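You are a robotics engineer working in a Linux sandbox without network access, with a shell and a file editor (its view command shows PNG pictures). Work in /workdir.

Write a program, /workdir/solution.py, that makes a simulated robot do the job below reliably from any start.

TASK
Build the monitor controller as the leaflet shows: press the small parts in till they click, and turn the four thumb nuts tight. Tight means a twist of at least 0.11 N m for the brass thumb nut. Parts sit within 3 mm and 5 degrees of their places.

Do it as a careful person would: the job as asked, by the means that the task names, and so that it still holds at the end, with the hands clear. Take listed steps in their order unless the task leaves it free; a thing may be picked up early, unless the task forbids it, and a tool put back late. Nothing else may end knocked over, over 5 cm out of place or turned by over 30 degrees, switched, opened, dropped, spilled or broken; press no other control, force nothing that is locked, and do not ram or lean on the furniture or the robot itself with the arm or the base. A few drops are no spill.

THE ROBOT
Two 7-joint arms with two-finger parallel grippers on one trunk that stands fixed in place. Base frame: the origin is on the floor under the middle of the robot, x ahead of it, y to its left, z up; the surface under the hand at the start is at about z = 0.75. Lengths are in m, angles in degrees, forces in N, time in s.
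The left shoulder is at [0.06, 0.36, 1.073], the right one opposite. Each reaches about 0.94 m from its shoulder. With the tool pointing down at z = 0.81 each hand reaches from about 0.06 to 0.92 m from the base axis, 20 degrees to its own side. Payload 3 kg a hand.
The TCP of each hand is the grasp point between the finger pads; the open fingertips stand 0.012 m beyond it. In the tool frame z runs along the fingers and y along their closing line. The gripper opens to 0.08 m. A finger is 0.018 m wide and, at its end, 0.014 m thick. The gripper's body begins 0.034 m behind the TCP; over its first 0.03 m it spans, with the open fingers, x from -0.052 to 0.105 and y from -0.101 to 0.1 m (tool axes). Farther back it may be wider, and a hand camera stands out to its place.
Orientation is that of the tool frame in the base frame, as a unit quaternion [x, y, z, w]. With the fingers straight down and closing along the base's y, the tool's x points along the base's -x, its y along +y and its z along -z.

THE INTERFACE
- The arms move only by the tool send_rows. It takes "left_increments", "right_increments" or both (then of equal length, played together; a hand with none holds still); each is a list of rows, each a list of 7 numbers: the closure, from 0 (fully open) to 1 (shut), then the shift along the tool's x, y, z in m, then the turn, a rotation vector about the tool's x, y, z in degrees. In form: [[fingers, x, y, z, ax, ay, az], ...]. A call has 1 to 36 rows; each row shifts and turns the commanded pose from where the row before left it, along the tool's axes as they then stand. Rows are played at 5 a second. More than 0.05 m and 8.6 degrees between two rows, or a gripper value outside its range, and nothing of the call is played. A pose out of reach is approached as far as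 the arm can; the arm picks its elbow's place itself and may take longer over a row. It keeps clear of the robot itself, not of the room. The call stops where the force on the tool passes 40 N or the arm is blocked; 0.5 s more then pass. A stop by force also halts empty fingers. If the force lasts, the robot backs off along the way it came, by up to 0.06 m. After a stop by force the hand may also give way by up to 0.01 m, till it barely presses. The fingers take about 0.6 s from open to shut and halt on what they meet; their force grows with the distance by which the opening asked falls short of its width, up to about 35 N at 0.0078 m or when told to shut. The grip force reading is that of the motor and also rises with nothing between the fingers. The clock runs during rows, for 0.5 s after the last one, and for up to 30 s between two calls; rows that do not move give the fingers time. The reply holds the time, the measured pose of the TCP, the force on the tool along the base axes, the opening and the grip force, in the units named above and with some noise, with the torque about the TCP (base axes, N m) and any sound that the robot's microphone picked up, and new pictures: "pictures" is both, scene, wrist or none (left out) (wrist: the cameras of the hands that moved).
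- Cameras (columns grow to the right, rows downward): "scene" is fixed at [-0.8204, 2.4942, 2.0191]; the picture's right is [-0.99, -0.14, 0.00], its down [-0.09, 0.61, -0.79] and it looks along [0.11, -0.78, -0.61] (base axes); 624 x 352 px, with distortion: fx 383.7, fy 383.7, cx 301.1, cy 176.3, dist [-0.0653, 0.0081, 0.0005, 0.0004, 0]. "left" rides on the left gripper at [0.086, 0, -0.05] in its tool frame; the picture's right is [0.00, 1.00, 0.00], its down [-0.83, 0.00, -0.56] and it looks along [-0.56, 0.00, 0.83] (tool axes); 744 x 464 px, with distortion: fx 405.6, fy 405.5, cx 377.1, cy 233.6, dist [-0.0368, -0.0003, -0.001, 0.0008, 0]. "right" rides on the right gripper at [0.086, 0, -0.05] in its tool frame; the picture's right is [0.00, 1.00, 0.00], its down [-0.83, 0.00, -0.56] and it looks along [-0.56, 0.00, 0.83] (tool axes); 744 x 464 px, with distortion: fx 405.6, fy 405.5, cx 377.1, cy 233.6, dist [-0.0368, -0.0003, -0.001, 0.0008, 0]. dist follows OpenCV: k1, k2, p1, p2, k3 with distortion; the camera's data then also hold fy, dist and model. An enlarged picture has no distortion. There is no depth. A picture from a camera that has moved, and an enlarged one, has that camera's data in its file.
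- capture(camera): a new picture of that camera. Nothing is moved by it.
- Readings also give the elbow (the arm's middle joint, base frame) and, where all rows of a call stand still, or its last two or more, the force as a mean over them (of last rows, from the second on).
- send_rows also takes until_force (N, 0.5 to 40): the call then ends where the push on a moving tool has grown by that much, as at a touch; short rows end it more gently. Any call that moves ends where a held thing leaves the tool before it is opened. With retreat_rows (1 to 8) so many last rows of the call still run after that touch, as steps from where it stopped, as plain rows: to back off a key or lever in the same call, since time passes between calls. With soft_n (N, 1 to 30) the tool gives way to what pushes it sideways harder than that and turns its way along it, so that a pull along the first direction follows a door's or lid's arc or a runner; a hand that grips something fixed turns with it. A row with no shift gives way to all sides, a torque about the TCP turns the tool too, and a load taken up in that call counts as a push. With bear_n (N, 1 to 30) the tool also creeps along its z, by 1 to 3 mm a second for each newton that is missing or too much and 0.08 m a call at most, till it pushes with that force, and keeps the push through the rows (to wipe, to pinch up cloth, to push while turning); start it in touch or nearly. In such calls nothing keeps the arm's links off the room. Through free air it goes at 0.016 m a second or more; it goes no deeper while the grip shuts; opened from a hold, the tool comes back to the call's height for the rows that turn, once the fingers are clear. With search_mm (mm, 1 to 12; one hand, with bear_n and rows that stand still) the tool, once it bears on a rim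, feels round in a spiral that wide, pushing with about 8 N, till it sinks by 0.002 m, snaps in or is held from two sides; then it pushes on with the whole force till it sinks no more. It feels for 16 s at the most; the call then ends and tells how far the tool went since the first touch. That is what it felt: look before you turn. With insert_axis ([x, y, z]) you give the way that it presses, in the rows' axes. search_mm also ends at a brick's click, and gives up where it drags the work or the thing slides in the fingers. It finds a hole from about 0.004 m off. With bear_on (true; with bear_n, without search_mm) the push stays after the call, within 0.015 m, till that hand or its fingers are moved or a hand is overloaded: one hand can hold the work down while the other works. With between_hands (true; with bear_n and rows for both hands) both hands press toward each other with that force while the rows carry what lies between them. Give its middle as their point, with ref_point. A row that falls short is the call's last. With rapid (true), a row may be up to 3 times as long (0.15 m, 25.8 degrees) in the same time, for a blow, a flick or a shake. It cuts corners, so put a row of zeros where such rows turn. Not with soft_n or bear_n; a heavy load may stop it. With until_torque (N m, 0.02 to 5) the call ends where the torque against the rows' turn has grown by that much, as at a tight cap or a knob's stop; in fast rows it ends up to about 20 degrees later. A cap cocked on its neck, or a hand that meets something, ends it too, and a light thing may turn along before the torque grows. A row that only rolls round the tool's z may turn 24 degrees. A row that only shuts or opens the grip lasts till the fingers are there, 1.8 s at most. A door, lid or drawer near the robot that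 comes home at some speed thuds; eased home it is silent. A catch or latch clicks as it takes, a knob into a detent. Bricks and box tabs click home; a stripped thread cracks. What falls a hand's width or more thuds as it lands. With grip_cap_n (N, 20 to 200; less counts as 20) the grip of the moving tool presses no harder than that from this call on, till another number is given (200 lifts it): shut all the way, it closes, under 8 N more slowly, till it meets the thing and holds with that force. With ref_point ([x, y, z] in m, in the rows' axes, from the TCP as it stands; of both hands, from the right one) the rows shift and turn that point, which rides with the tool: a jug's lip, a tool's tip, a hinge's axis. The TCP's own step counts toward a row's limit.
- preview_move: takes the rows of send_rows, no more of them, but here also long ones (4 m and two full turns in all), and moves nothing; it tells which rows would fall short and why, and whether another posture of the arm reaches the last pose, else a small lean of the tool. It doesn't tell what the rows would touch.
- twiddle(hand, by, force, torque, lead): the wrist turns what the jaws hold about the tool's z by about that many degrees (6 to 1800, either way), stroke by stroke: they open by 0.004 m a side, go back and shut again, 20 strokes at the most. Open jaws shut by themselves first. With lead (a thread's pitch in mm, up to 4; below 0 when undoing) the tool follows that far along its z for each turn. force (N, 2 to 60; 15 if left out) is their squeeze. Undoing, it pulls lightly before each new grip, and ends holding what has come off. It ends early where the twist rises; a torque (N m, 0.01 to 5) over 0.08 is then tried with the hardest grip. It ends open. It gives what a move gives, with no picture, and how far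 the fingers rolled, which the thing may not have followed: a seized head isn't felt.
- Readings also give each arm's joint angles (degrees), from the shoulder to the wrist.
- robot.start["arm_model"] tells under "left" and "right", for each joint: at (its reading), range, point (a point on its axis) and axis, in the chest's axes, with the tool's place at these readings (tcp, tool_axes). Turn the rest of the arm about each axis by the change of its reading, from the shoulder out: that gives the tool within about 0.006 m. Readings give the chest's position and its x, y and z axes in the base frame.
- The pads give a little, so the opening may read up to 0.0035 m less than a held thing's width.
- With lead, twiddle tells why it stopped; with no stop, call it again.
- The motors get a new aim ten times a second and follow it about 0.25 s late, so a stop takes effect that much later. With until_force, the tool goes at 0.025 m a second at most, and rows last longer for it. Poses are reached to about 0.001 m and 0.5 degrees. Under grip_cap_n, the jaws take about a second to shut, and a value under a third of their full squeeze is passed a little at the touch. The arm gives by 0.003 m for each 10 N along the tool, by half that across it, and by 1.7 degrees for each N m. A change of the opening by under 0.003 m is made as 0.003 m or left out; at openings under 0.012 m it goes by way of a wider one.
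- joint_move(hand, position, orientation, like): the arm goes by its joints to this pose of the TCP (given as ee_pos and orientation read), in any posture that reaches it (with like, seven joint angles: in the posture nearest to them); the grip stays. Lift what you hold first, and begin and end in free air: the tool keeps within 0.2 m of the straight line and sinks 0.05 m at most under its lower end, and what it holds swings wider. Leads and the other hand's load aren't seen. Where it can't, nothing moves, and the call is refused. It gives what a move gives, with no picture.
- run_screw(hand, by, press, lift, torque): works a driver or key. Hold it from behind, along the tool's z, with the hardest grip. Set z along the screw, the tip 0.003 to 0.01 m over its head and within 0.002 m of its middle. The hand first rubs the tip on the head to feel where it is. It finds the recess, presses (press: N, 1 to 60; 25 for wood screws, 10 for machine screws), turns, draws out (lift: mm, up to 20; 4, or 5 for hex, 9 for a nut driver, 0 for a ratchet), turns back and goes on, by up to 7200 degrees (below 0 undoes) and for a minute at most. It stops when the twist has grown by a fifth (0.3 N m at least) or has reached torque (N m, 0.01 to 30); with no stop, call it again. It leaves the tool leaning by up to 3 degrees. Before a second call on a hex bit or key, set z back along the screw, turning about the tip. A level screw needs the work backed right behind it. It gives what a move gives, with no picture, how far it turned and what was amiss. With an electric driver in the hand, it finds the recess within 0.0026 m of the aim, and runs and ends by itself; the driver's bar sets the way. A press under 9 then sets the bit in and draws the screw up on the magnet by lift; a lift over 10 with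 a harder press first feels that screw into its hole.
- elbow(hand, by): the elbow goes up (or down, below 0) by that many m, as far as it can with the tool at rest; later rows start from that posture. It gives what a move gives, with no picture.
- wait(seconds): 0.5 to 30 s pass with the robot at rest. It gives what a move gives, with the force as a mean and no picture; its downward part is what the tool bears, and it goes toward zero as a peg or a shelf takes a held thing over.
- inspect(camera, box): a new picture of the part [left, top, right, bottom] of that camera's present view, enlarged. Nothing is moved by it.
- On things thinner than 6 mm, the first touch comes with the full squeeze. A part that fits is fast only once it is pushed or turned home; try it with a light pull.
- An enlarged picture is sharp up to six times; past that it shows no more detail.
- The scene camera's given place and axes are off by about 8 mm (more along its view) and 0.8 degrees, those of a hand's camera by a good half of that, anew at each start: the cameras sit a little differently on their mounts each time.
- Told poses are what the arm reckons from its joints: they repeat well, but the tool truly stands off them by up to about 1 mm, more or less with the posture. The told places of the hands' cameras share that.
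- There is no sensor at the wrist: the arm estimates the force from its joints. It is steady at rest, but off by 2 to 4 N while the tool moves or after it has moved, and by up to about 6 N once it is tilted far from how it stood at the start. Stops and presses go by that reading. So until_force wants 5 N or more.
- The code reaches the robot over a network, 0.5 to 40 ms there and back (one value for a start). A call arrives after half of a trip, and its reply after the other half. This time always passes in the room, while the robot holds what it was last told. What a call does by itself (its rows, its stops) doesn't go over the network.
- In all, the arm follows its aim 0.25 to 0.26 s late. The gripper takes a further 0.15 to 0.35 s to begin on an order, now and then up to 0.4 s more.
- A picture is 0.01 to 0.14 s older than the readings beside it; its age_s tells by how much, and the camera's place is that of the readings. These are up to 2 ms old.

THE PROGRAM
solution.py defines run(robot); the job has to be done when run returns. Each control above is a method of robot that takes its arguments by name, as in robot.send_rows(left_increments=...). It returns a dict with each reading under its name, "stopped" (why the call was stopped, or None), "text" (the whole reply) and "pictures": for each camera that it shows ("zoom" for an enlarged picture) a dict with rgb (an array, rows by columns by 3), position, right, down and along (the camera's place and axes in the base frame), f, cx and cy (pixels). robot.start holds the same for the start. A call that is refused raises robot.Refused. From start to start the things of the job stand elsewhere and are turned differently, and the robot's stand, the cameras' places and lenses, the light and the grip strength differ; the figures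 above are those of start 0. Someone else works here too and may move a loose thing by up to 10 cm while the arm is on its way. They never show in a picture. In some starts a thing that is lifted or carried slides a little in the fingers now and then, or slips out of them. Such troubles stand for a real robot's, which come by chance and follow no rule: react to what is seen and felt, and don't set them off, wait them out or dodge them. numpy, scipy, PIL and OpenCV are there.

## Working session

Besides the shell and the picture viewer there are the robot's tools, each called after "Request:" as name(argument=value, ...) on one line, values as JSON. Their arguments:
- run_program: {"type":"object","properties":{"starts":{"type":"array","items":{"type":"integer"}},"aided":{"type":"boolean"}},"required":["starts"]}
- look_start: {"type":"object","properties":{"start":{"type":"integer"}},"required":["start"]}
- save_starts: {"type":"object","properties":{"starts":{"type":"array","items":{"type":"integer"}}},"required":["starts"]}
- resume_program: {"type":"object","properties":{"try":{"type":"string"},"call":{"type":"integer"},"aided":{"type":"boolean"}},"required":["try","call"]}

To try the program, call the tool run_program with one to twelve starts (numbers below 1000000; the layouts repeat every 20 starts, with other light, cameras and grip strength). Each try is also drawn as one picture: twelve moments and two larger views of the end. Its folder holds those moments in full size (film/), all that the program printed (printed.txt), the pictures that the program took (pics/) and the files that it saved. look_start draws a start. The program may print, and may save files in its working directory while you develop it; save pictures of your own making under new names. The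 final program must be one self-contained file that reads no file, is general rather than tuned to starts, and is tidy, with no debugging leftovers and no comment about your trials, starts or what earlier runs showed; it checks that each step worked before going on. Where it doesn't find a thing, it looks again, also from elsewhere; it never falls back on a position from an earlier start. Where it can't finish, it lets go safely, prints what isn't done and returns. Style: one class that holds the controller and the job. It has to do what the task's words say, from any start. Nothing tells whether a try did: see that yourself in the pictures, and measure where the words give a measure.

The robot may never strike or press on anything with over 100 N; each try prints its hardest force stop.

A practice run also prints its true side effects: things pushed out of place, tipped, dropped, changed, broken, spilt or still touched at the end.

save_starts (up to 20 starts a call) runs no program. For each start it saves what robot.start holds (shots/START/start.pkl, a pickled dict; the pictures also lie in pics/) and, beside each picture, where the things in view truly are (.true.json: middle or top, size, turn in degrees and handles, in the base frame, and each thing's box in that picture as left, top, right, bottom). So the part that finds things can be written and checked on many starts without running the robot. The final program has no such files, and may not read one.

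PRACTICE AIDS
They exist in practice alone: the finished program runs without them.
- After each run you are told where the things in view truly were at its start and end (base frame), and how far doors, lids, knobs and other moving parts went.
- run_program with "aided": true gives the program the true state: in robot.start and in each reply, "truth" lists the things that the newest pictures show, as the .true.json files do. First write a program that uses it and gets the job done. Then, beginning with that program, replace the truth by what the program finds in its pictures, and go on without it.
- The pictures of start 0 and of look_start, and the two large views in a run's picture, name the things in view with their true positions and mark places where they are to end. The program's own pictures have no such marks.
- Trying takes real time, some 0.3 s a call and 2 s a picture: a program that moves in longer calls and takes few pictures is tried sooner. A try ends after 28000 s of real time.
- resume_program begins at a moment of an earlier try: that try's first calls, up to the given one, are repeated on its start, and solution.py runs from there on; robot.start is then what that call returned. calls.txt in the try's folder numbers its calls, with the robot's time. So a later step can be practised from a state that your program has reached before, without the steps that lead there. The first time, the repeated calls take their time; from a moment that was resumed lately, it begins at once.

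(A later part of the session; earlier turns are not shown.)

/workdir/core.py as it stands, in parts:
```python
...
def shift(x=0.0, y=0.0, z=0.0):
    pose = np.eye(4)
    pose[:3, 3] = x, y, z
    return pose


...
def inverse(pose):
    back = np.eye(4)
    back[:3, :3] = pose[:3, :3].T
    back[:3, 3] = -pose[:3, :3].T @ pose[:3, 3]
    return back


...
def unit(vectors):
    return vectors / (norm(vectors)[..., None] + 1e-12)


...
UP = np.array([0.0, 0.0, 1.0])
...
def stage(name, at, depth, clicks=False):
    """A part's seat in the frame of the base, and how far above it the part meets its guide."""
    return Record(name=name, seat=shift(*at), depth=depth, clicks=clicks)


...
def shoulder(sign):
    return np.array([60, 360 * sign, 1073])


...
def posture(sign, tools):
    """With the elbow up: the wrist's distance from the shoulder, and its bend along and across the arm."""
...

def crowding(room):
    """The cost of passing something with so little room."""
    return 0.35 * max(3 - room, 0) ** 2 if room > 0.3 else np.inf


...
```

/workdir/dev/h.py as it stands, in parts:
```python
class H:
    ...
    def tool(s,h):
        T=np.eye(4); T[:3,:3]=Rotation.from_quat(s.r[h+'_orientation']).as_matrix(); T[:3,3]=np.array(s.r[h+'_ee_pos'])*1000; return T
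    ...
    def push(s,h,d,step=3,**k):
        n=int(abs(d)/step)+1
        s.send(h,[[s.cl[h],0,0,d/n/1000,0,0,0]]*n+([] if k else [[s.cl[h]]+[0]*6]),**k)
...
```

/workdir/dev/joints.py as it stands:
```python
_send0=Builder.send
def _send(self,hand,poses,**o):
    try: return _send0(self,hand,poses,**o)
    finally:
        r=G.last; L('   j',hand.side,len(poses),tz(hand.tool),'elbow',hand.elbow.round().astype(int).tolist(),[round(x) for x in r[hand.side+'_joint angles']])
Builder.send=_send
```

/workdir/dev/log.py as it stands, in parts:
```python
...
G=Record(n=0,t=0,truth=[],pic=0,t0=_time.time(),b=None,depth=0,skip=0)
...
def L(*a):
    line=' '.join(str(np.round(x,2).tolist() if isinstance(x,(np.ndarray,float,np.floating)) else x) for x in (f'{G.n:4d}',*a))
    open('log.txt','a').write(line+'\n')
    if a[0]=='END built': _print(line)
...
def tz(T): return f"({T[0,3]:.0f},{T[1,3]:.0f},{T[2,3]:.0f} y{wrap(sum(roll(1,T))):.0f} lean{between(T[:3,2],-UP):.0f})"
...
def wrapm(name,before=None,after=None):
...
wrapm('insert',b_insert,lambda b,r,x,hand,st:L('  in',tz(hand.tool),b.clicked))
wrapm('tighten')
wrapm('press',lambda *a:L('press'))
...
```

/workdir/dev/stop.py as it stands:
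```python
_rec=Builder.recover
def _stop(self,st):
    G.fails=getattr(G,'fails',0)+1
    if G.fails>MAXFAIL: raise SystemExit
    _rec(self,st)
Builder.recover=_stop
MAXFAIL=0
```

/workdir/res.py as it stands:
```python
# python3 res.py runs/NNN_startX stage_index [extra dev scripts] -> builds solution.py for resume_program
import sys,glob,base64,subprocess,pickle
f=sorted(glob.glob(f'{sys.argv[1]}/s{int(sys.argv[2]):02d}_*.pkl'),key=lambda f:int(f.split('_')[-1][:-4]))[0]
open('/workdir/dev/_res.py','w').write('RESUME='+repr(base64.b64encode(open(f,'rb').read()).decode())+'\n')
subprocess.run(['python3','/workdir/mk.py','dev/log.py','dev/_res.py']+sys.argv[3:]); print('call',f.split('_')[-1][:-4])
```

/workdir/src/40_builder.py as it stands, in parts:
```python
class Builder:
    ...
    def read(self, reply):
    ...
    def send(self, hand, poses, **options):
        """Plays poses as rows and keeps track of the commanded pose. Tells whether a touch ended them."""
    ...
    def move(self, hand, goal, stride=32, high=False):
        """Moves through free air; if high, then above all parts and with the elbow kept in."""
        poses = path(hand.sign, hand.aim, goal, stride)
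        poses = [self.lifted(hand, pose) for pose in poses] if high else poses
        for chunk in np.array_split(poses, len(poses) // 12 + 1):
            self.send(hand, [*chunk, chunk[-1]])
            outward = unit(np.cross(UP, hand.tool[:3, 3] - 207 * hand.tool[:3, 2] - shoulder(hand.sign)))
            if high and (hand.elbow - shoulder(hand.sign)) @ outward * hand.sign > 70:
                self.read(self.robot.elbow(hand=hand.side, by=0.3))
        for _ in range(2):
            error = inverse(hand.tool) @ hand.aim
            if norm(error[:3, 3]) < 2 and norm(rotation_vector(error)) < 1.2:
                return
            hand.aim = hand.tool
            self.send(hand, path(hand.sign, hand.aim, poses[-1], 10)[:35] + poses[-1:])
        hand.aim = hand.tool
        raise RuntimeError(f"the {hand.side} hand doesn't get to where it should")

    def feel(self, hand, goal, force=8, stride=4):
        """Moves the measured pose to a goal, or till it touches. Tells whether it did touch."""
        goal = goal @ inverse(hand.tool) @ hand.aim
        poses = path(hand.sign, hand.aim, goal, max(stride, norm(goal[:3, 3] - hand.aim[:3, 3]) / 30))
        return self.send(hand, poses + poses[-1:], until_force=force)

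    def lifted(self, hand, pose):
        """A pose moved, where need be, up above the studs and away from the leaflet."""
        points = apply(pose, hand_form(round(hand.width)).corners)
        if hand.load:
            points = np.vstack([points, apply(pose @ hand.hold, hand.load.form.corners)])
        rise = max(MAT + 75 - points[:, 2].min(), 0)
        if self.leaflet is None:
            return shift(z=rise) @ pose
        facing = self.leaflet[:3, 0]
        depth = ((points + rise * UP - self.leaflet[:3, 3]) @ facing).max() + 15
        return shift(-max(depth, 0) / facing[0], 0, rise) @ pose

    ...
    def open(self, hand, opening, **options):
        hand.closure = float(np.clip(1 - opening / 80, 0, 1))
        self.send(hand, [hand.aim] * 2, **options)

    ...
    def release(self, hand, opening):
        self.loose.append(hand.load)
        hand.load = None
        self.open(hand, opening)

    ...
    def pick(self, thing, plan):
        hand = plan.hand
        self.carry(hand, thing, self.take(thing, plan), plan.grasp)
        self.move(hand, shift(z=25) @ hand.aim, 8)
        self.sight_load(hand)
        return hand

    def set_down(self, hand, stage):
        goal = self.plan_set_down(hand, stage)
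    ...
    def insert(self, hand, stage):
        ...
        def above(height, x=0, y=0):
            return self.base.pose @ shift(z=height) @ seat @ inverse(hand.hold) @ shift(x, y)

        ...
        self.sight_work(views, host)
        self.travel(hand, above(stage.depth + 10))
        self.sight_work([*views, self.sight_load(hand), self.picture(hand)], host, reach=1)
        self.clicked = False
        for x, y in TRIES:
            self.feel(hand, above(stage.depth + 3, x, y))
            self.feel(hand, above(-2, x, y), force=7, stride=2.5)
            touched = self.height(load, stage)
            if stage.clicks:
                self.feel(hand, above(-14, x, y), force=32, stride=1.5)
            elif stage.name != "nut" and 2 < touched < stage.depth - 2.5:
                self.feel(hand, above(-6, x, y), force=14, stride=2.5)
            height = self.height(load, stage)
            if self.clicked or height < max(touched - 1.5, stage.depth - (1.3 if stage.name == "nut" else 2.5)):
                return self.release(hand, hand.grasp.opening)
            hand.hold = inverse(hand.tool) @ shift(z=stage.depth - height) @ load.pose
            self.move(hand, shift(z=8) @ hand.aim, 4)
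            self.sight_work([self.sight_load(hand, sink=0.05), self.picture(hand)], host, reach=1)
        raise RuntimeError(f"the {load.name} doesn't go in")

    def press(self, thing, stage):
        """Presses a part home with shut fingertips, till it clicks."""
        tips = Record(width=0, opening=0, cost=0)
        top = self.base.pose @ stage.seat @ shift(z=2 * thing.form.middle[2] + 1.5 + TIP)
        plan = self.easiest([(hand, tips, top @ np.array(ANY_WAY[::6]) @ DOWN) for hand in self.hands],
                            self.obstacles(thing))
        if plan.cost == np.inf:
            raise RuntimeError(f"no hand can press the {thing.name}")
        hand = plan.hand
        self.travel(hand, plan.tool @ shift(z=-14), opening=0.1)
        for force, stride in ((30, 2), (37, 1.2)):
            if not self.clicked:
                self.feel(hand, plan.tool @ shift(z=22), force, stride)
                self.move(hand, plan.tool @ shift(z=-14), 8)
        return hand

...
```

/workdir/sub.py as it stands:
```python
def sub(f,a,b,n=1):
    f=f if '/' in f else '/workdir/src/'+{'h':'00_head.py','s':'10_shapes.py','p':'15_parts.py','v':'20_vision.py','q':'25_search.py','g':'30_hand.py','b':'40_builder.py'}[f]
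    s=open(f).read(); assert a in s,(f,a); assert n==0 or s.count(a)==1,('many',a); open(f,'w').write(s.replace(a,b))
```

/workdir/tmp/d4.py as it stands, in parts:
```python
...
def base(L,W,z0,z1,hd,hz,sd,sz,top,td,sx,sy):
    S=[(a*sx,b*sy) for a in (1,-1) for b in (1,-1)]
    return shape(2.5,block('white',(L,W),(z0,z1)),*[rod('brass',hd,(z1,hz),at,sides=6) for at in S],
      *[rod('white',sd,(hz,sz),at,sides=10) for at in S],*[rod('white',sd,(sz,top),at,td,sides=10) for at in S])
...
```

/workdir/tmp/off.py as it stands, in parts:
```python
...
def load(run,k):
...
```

```bash
cd /workdir && python3 - <<'EOF'
from sub import sub
s=open('src/40_builder.py').read()
def repl(start,end,new):
    global s
    a=s.index(start); b=s.index(end,a); s=s[:a]+new+s[b:]
repl('        for chunk in np.array_split(poses','        for _ in range(2):\n            error','''        for chunk in np.array_split(poses, len(poses) // (6 if high else 30) + 1):
            self.send(hand, [*chunk, chunk[-1]])
            if high and splayed(hand.sign, hand.tool, hand.elbow):
                self.read(self.robot.elbow(hand=hand.side, by=0.3))
''')
repl('    def lifted(self','        """A pose moved','''    def push(self, hand, force, sway=0):
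        """Pushes down from a touch, swaying at first. The arm gives outward under load, so it aims a little inward."""
        way = 0.2 * unit((shoulder(hand.sign) - hand.tool[:3, 3]) * [1, 1, 0]) - UP
        depths = np.r_[np.linspace(1, 9, 16 if sway else 5), np.arange(10.5, 26, 1.5)]
        radii, angles = sway * np.clip(2 - abs(depths - 6) / 2.5, 0, 1), np.arange(len(depths))
        self.send(hand, [shift(*depth * way) @ hand.aim @ shift(radius * np.cos(angle), 0.6 * radius * np.sin(angle))
                         for depth, radius, angle in zip(depths, radii, angles)], until_force=force)

    def lifted(self, hand, pose):
''')
repl('            if stage.clicks:\n                self.feel(hand, above(-14','            hand.hold = inverse(hand.tool) @ shift(z=stage.depth','''            if stage.name != "nut" and (stage.clicks or 2 < touched < stage.depth - 2.5):
                for sway in (0, 3.5, 5):
                    self.push(hand, 32 if stage.clicks else 12, sway)
                    if self.clicked or self.height(load, stage) < 2:
                        break
            height = self.height(load, stage)
            if self.clicked or height < max(touched - 1.5, stage.depth - (1.3 if stage.name == "nut" else 2.5)):
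                return self.release(hand, hand.grasp.opening)
''')
repl('        for force, stride in ((30, 2)','        return hand\n\n    def tighten','''        for force, sway in ((30, 0), (35, 3)):
            if not self.clicked:
                self.feel(hand, plan.tool @ shift(z=4), force=6, stride=2.5)
                self.push(hand, force, sway)
                self.move(hand, plan.tool @ shift(z=-14), 8)
''')
open('src/40_builder.py','w').write(s)
sub('g','def crowding(room):','''def splayed(sign, tool, elbow):
    """Whether an elbow has drifted outward and can be raised again without straightening the wrist."""
    _, bend, across = posture(sign, tool)
    outward = unit(np.cross(UP, tool[:3, 3] - 207 * tool[:3, 2] - shoulder(sign))) * sign
    return (elbow - shoulder(sign)) @ outward > 35 and (abs(across) < 4 or bend > 20)


def crowding(room):''')
s=open('dev/log.py').read()
s=s.replace("wrapm('tighten')","wrapm('push',None,lambda b,r,x,hand,f,sway=0:L('push',f,sway,G.last[hand.side+'_contact_force'],tz(hand.tool),'h %.1f'%((inverse(b.base.pose)@hand.load.pose)[2,3]-G.seat[2,3]) if hand.load else ''))\nwrapm('tighten')")
open('dev/log.py','w').write(s)
EOF
python3 res.py runs/035_start7 5 dev/stop.py dev/joints.py
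```

```text
call 219
```

Request:
resume_program(try="runs/035_start7", call=219, aided=true)

```text
start 7: the program ran to its end; ended at 1593 s after 516 calls; force stops 0; side effects: none; picture: runs/039_start7/film.png
truly, at the start (base frame, m): steel controller base middle [0.599, -0.001, 0.784], turned -90.0 degrees; green controller board middle [0.481, 0.002, 0.764], turned -115.0 degrees; white spacer middle [0.619, 0.417, 0.764], turned -129.0 degrees; white spacer middle [0.566, 0.426, 0.764], turned -112.0 degrees; white spacer middle [0.746, 0.258, 0.771], turned 70.0 degrees; white spacer middle [0.658, 0.138, 0.771], turned 43.0 degrees; clear cover middle [0.616, 0.26, 0.767], turned -90.0 degrees; black heat sink middle [0.486, 0.115, 0.766], turned 43.0 degrees; blue audio module middle [0.626, -0.124, 0.76], turned 161.0 degrees; orange fuse middle [0.731, 0.041, 0.76], turned 43.0 degrees; brass thumb nut middle [0.755, -0.154, 0.763], turned 131.0 degrees; brass thumb nut middle [0.535, -0.199, 0.763], turned 12.0 degrees; brass thumb nut middle [0.643, -0.195, 0.763], turned -15.0 degrees; brass thumb nut middle [0.69, -0.266, 0.763], turned -117.0 degrees; blue kit board middle [0.598, 0.045, 0.758], turned -90.0 degrees
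truly, at the end (base frame, m): steel controller base middle [0.6, -0.001, 0.784], turned -91.0 degrees; green controller board middle [0.599, -0.001, 0.779], turned -91.0 degrees; white spacer middle [0.577, -0.065, 0.788], turned 140.0 degrees; white spacer middle [0.62, -0.065, 0.788], turned -146.0 degrees; white spacer middle [0.622, 0.061, 0.788], turned 10.0 degrees; white spacer middle [0.579, 0.061, 0.788], turned 30.0 degrees; clear cover middle [0.599, -0.001, 0.803], turned -91.0 degrees; black heat sink middle [0.602, 0.011, 0.784], turned 89.0 degrees; red firmware module middle [0.604, 0.044, 0.786], turned 89.0 degrees; blue audio module middle [0.602, -0.022, 0.786], turned 89.0 degrees; orange fuse middle [0.602, -0.055, 0.784], turned 90.0 degrees; yellow voltage jumper middle [0.619, -0.044, 0.786], turned 89.0 degrees; brass thumb nut middle [0.622, 0.061, 0.811], turned 141.0 degrees; brass thumb nut middle [0.578, 0.062, 0.811], turned 26.0 degrees; brass thumb nut middle [0.577, -0.064, 0.811], turned -15.0 degrees; brass thumb nut middle [0.621, -0.065, 0.811], turned -115.0 degrees
 735 END built 15 of 15 sim 1592.8 real 3121
```

```bash
cd /workdir && grep -v '    j \|take \|study\|held\|sight_' runs/039_start7/log.txt | cut -c1-230
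```

```text
 219 ===== fuse 5 sim 0 real 250
 224 elbow right [0.08, -0.401, 1.3961]
 225 ELBOW OUT right [-0.0481, -0.4729, 1.3599]
 226 elbow right [-0.0592, -0.3951, 1.375]
 229 elbow left [0.233, 0.329, 1.348]
 231 elbow left [0.322, 0.258, 1.239]
 249 elbow left [0.287, 0.2891, 1.2969]
 251 elbow left [0.246, 0.287, 1.3311]
 258 hand_over fuse 0.6 (497.9,0.3,887.3 y-179.5 t52.6) moved [0.2, 0.1, 0.6] [0.1, -0.3, 0.4] truth[-0.2, 0.4, -1.0] y0.0 t52
 264 insert right width 4.9
 278 feel insert touch left [-0.1, -0.6, 7.4] F [-0.2, -2.3, -1.2] h 5.4
 279 heard snap
 279 push 32 0 [-1.0, -1.0, 0.1] (605,-50,796 y91 lean1) h -1.6
 280   in (604,-50,796 y91 lean0) True
 281 ===== jumper 6 sim 421.2 real 370
 305 feel set_down touch left [0.1, -0.6, 0.8] F [-1.8, -0.1, -0.6] 
 307 set down (498,-3,800 y90 lean13)
 318 ELBOW OUT right [0.049, -0.4291, 1.3921]
 319 elbow right [0.0372, -0.396, 1.397]
 320 ELBOW OUT right [-0.0587, -0.4232, 1.371]
 321 elbow right [-0.0587, -0.4232, 1.371]
 321 ELBOW OUT right [-0.0587, -0.4232, 1.371]
 322 ELBOW OUT right [-0.0587, -0.4232, 1.371]
 323 ELBOW OUT right [-0.0587, -0.4232, 1.371]
 324 ELBOW OUT right [-0.0587, -0.4232, 1.371]
 325 elbow left [0.2499, 0.2669, 1.322]
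 325 ELBOW OUT right [-0.0587, -0.4232, 1.371]
 326 ELBOW OUT right [-0.0587, -0.4232, 1.371]
 327 ELBOW OUT right [-0.0587, -0.4232, 1.371]
 328 ELBOW OUT right [-0.0587, -0.4232, 1.371]
 330 ELBOW OUT right [-0.0587, -0.4232, 1.371]
 331 ELBOW OUT right [-0.0587, -0.4232, 1.371]
 332 ELBOW OUT right [-0.0587, -0.4232, 1.371]
 333 ELBOW OUT right [-0.0587, -0.4232, 1.371]
 335 ELBOW OUT right [-0.0587, -0.4232, 1.371]
 336 ELBOW OUT right [-0.0587, -0.4232, 1.371]
 337 elbow left [0.2248, 0.267, 1.3391]
 337 ELBOW OUT right [-0.0587, -0.4232, 1.371]
 338 ELBOW OUT right [-0.0587, -0.4232, 1.371]
 346 hand_over jumper 0.65 (499.2,0.6,887.4 y-178.2 t52.1) moved [0.3, 0.2, 0.3] [0.3, -1.2, 1.2] truth[-0.1, 0.1, -0.1] y2.0 t53
 352 insert right width 5.5
 366 feel insert touch left [0.6, 0.8, 7.1] F [-2.6, -1.3, -1.3] h 5.1
 367 heard snap
 367 push 32 0 [0.2, -0.4, 2.6] (620,-44,804 y90 lean0) h 0.6
 368   in (621,-44,804 y90 lean0) True
 369 ===== spacer 7 sim 543.9 real 529
 372 ELBOW OUT right [0.0681, -0.423, 1.3929]
 373 elbow right [0.0582, -0.3869, 1.398]
 375 elbow right [-0.058, -0.4181, 1.3719]
 379 elbow left [0.2759, 0.324, 1.3149]
 387 elbow left [0.3, 0.316, 1.2901]
 395 insert left width 10.9
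 398 elbow left [0.2761, 0.272, 1.3021]
 406 feel insert free left [0.7, -0.6, 2.1] F [-2.5, 1.2, 7.4] h 0.1
 407   in (578,62,801 y-75 lean0) False
 413 confirm spacer 0.73 (578.1,61.9,774.1 y-89.4 t0.5) moved [0.7, 0.1, 0.8] [-0.5, -0.2, 0.0] truth[-0.1, -1.0, -0.1] y31.0 t0
 413 ===== spacer 8 sim 595.8 real 601
 431 insert left width 10.7
 442 feel insert free left [0.3, -0.9, 2.1] F [-4.1, 3.1, 5.5] h 0.1
 443   in (622,61,802 y-104 lean0) False
 447 elbow left [0.2882, 0.2791, 1.2921]
 450 confirm spacer 0.72 (622.2,62.2,774.3 y-89.4 t0.5) moved [0.2, -0.2, 1.1] [-0.6, 0.1, 0.0] truth[-0.3, -0.3, -0.3] y11.0 t0
 450 ===== spacer 9 sim 640.3 real 665
 469 insert left width 11.2
 474 elbow left [0.225, 0.2329, 1.3251]
 482 feel insert touch left [0.6, -0.4, 2.4] F [-1.2, -1.1, 1.5] h 0.4
 483   in (579,-65,802 y-134 lean1) False
 489 confirm spacer 0.67 (578.8,-65.1,773.6 y-89.6 t0.5) moved [0.3, -0.4, 0.5] [-0.4, 0.3, 0.0] truth[0.1, 0.0, 0.4] y141.0 t0
 489 ===== spacer 10 sim 688.2 real 749
 507 insert left width 10.7
 519 feel insert free left [0.2, 0.1, 2.6] F [-2.4, 1.0, 5.8] h 0.6
 520   in (623,-64,805 y-75 lean0) False
 526 confirm spacer 0.53 (623.0,-64.1,773.4 y-89.3 t0.3) moved [0.4, 0.1, 0.4] [-0.2, 0.2, 0.0] truth[-0.1, 0.0, 0.6] y-145.0 t0
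 526 ===== cover 11 sim 735.3 real 830
 546 insert left width 56.9
 557 feel insert free left [0.6, -0.1, 1.9] F [-1.3, 1.3, 3.6] h -0.1
 558   in (600,-1,811 y-90 lean1) False
 564 confirm cover 0.38 (600.0,-1.2,800.5 y-89.6 t0.2) moved [-0.1, 0.1, -0.7] [-0.2, 0.1, -0.2] truth[0.0, 0.2, 1.0] y-90.0 t0
 564 ===== nut 12 sim 779.2 real 899
 568 elbow left [-0.0581, 0.405, 1.3739]
 585 insert right width 17.4
 596 feel insert touch left [-0.3, 0.5, 5.8] F [0.1, 0.2, -0.3] h 3.8
 597   in (578,61,826 y91 lean1) False
 598 twiddle [577.1, 61.1, 823.9] ['fingers rolled: 720.0', 'strokes: 5'] [0.16, -0.06, 0.02]
 600 twiddle [576.2, 60.5, 821.6] ['fingers rolled: 720.0', 'strokes: 5'] [0.33, -0.02, -0.06]
 603 twiddle [577.8, 62.1, 820.5] ['fingers rolled: 720.0', 'strokes: 5'] [0.03, 0.02, -0.1]
 605 STOP twiddle the twist at the wrist rose to the torque asked for
 605 twiddle [578.0, 61.5, 822.6] ['fingers rolled: 51.0', 'strokes: 2'] [0.37, 0.1, 0.07]
 608 elbow right [0.2848, -0.2359, 1.2748]
 611 confirm nut 0.69 (577.7,62.3,804.2 y-89.3 t0.2) moved [0.1, -0.0, -0.1] [-0.1, 0.1, 0.0] truth[0.3, 0.7, 1.0] y27.0 t0
 611 ===== nut 13 sim 985.7 real 1430
 628 insert right width 16.9
 635 elbow right [0.3009, -0.2278, 1.2503]
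 640 feel insert touch left [-0.1, 0.0, 6.0] F [-0.9, 0.2, 1.1] h 4.0
 641   in (622,62,826 y76 lean1) False
 642 twiddle [622.0, 62.7, 823.4] ['fingers rolled: 720.0', 'strokes: 6'] [0.39, 0.07, -0.06]
 644 twiddle [622.6, 62.8, 822.0] ['fingers rolled: 720.0', 'strokes: 6'] [0.25, -0.06, 0.05]
 646 STOP twiddle the twist at the wrist rose to the torque asked for
 646 twiddle [622.7, 62.2, 820.1] ['fingers rolled: 701.0', 'strokes: 7'] [0.22, -0.06, 0.13]
 649 elbow right [0.283, -0.2038, 1.254]
 652 confirm nut 0.66 (622.6,62.7,803.9 y-89.8 t0.1) moved [-0.1, 0.0, -0.3] [-0.2, 0.0, -0.0] truth[-0.6, 1.3, 1.3] y142.0 t0
 652 ===== nut 14 sim 1190.2 real 1949
 668 insert right width 16.1
 679 feel insert touch left [-0.3, 0.2, 6.6] F [-0.8, -0.3, -0.9] h 4.6
 680   in (579,-63,826 y75 lean1) False
 681 twiddle [578.6, -63.2, 824.6] ['fingers rolled: 720.0', 'strokes: 5'] [0.12, 0.08, 0.05]
 683 twiddle [577.7, -64.4, 821.9] ['fingers rolled: 720.0', 'strokes: 5'] [0.24, 0.21, -0.02]
 685 twiddle [577.5, -64.3, 822.7] ['fingers rolled: 720.0', 'strokes: 5'] [0.2, 0.18, 0.0]
 687 STOP twiddle the twist at the wrist rose to the torque asked for
 687 twiddle [577.9, -64.6, 822.2] ['fingers rolled: 64.0', 'strokes: 3'] [0.43, 0.15, -0.04]
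 692 confirm nut 0.64 (577.0,-64.7,804.3 y-90.1 t0.3) moved [0.0, 0.4, 0.2] [-0.2, 0.2, 0.0] truth[0.9, 0.7, 1.0] y-14.0 t0
 692 ===== nut 15 sim 1389.2 real 2535
 708 insert right width 17.2
 719 feel insert touch left [0.0, -0.3, 6.5] F [-0.6, -2.7, -0.4] h 4.5
 720   in (622,-65,825 y75 lean1) False
 721 twiddle [621.3, -65.1, 823.4] ['fingers rolled: 720.0', 'strokes: 5'] [0.19, 0.26, -0.08]
 723 twiddle [621.0, -65.4, 820.9] ['fingers rolled: 720.0', 'strokes: 5'] [0.29, 0.22, -0.13]
 725 twiddle [621.4, -64.7, 821.2] ['fingers rolled: 720.0', 'strokes: 5'] [0.45, 0.37, -0.03]
 727 STOP twiddle the twist at the wrist rose to the torque asked for
 727 twiddle [621.1, -65.1, 821.1] ['fingers rolled: 22.0', 'strokes: 2'] [0.31, 0.15, 0.02]
 732 confirm nut 0.67 (620.3,-65.7,804.7 y-90.5 t0.3) moved [-0.3, 0.4, 0.7] [-0.4, -0.0, -0.0] truth[0.7, 0.7, 0.5] y-115.0 t0
 735 END built 15 of 15 sim 1592.8 real 3121
```

View /workdir/runs/039_start7/film.png

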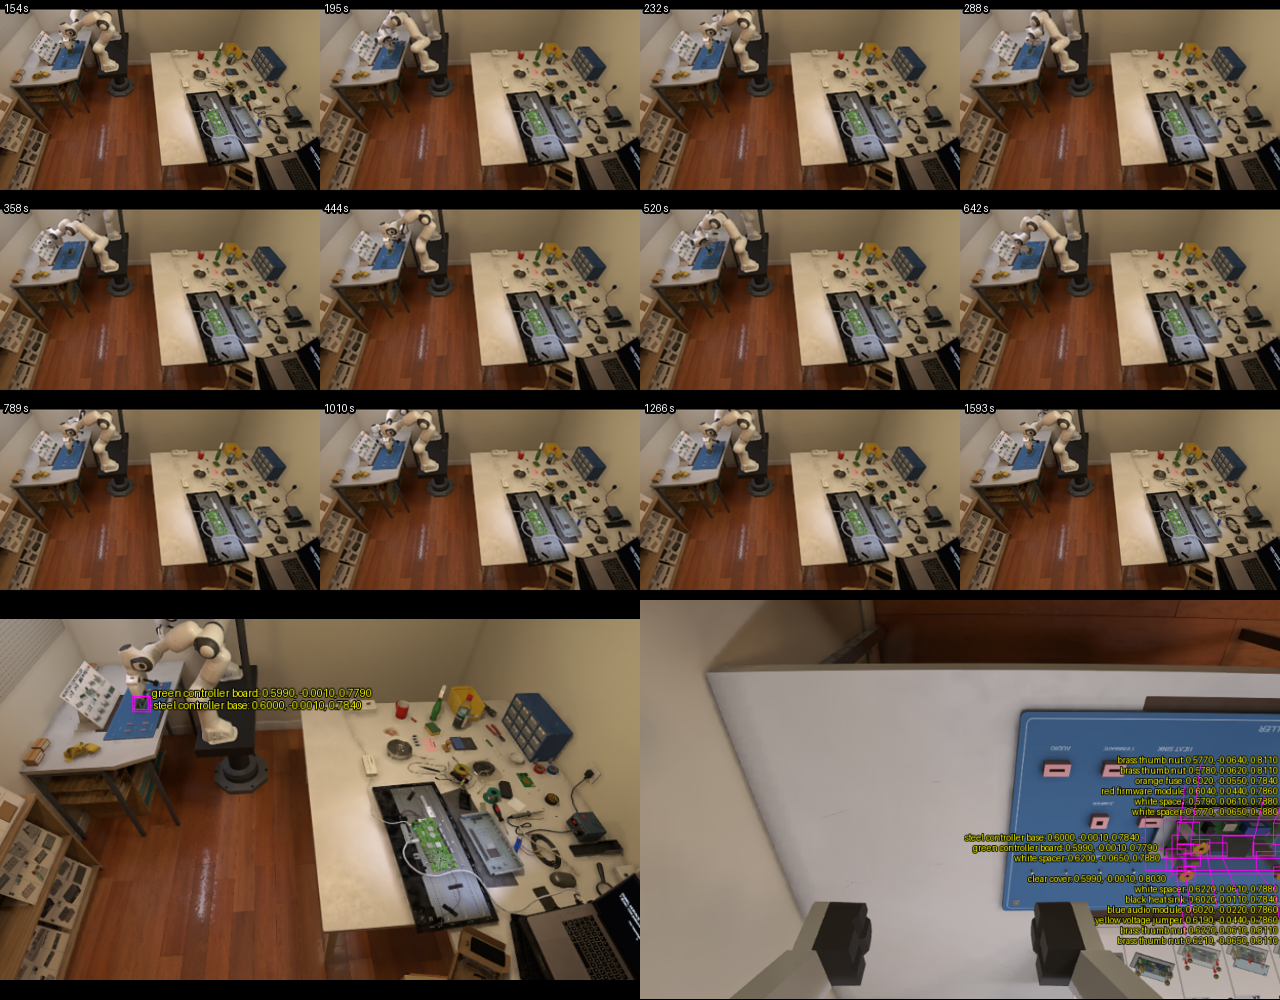

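```bash
cd /workdir && for d in runs/00[89]* runs/01[0-6]*; do echo $d $(stat -c '%w %y' $d | cut -c12-19,47-55) $(ls $d/pics 2>/dev/null| wc -l) $(wc -l < $d/calls.txt); done; nproc; grep -n '    j right\|elbow right' runs/039_start7/log.txt | sed -n 1,12p | cut -c1-150;  awk '$1>=314 && $1<=321' runs/039_start7/log.txt | cut -c1-150
```

```text
runs/008_start7 00:57:16 00:58:11 6 44
runs/009_start20 01:00:06 01:01:57 92 89
runs/009_start21 01:00:07 01:02:00 92 89
runs/010_start22 01:02:51 01:04:45 92 89
runs/010_start23 01:02:51 01:04:41 92 89
runs/010_start24 01:03:10 01:05:01 90 87
runs/010_start26 01:03:09 01:05:00 92 89
runs/010_start28 01:03:09 01:04:58 92 89
runs/010_start30 01:02:51 01:04:36 90 87
runs/010_start36 01:02:51 01:04:43 88 85
runs/010_start38 01:03:10 01:05:02 92 89
runs/011_start7 01:07:28 01:07:35 6
runs/012_start7 01:08:16 01:09:05 14 16
runs/013_start7 01:10:01 01:11:49 12 35
runs/014_start7 01:12:29 01:14:14 8 47
runs/015_start7 01:14:41 01:15:49 2 59
runs/016_start7 01:16:12 01:17:44 4 75
2
2: 220    j right 3 (604,45,844 y90 lean1) elbow [248, -175, 1265] [49, 40, -14, 97, 14, 45, -62]
3: 221    j right 2 (602,44,844 y91 lean1) elbow [248, -176, 1267] [49, 39, -14, 98, 13, 44, -62]
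4: 222    j right 7 (526,-100,921 y57 lean0) elbow [165, -269, 1369] [57, 11, -28, 130, 8, 40, -34]
5: 223    j right 6 (463,-220,986 y28 lean0) elbow [79, -402, 1396] [49, -16, -30, 148, -11, 46, -1]
6: 224 elbow right [0.08, -0.401, 1.3961]
8: 225    j right 6 (400,-340,1050 y0 lean0) elbow [-48, -473, 1360] [32, -41, -27, 156, -20, 63, 20]
9: 226 elbow right [-0.0592, -0.3951, 1.375]
37: 253    j right 6 (474,-218,1007 y-6 lean26) elbow [90, -368, 1398] [24, -10, -13, 140, 27, 60, 2]
38: 254    j right 6 (549,-96,964 y-13 lean52) elbow [223, -305, 1351] [24, 17, -10, 118, 57, 74, -6]
39: 255    j right 6 (492,-68,966 y-12 lean52) elbow [187, -308, 1369] [27, 10, -8, 128, 60, 68, -6]
40: 257    j right 6 (517,-30,909 y-13 lean52) elbow [235, -277, 1336] [28, 22, -5, 120, 64, 65, -8]
42: 259    j right 4 (514,-22,904 y-12 lean53) elbow [237, -274, 1334] [28, 22, -5, 120, 65, 64, -9]
 314    j right 6 (486,-13,862 y33 lean0) elbow [173, -212, 1342] [63, 21, -23, 127, 14, 34, -4]
 315    j right 5 (492,-20,862 y60 lean0) elbow [182, -222, 1342] [56, 20, -18, 127, 11, 34, -30]
 316 study jumper 0.67 (498.4,10.7,762.4 y-1.8 t94.4) moved [0.0, 0.0, 0.0] [0.7, -0.0, 0.2] truth[-0.1, 1.1, -0.6] y-1.0 t96
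 316 take jumper left (498,5,771 y-92 lean5) cost 7.9 touch 35 room 2.8
 317    j right 5 (461,-127,925 y40 lean0) elbow [129, -322, 1390] [56, -1, -26, 144, -1, 36, -9]
 318 ELBOW OUT right [0.049, -0.4291, 1.3921]
 318    j right 5 (430,-234,988 y20 lean1) elbow [49, -429, 1392] [47, -23, -28, 154, -15, 48, 10]
 319 elbow right [0.0372, -0.396, 1.397]
 320 ELBOW OUT right [-0.0587, -0.4232, 1.371]
 320    j right 5 (399,-341,1051 y0 lean0) elbow [-59, -423, 1371] [19, -38, -15, 156, -11, 61, 12]
 321 elbow right [-0.0587, -0.4232, 1.371]
 321 ELBOW OUT right [-0.0587, -0.4232, 1.371]bash: runs/011_start7/calls.txt: No such file or directory
```

```bash
cd /workdir && ls && wc -l src/*.py
```

```text
core.py
dev
mk.py
pics
res.py
runs
shots
solution.py
src
start0
sub.py
tmp
   81 src/00_head.py
  112 src/10_shapes.py
   90 src/15_parts.py
  121 src/20_vision.py
  227 src/25_search.py
  167 src/30_hand.py
  668 src/40_builder.py
 1466 total
```

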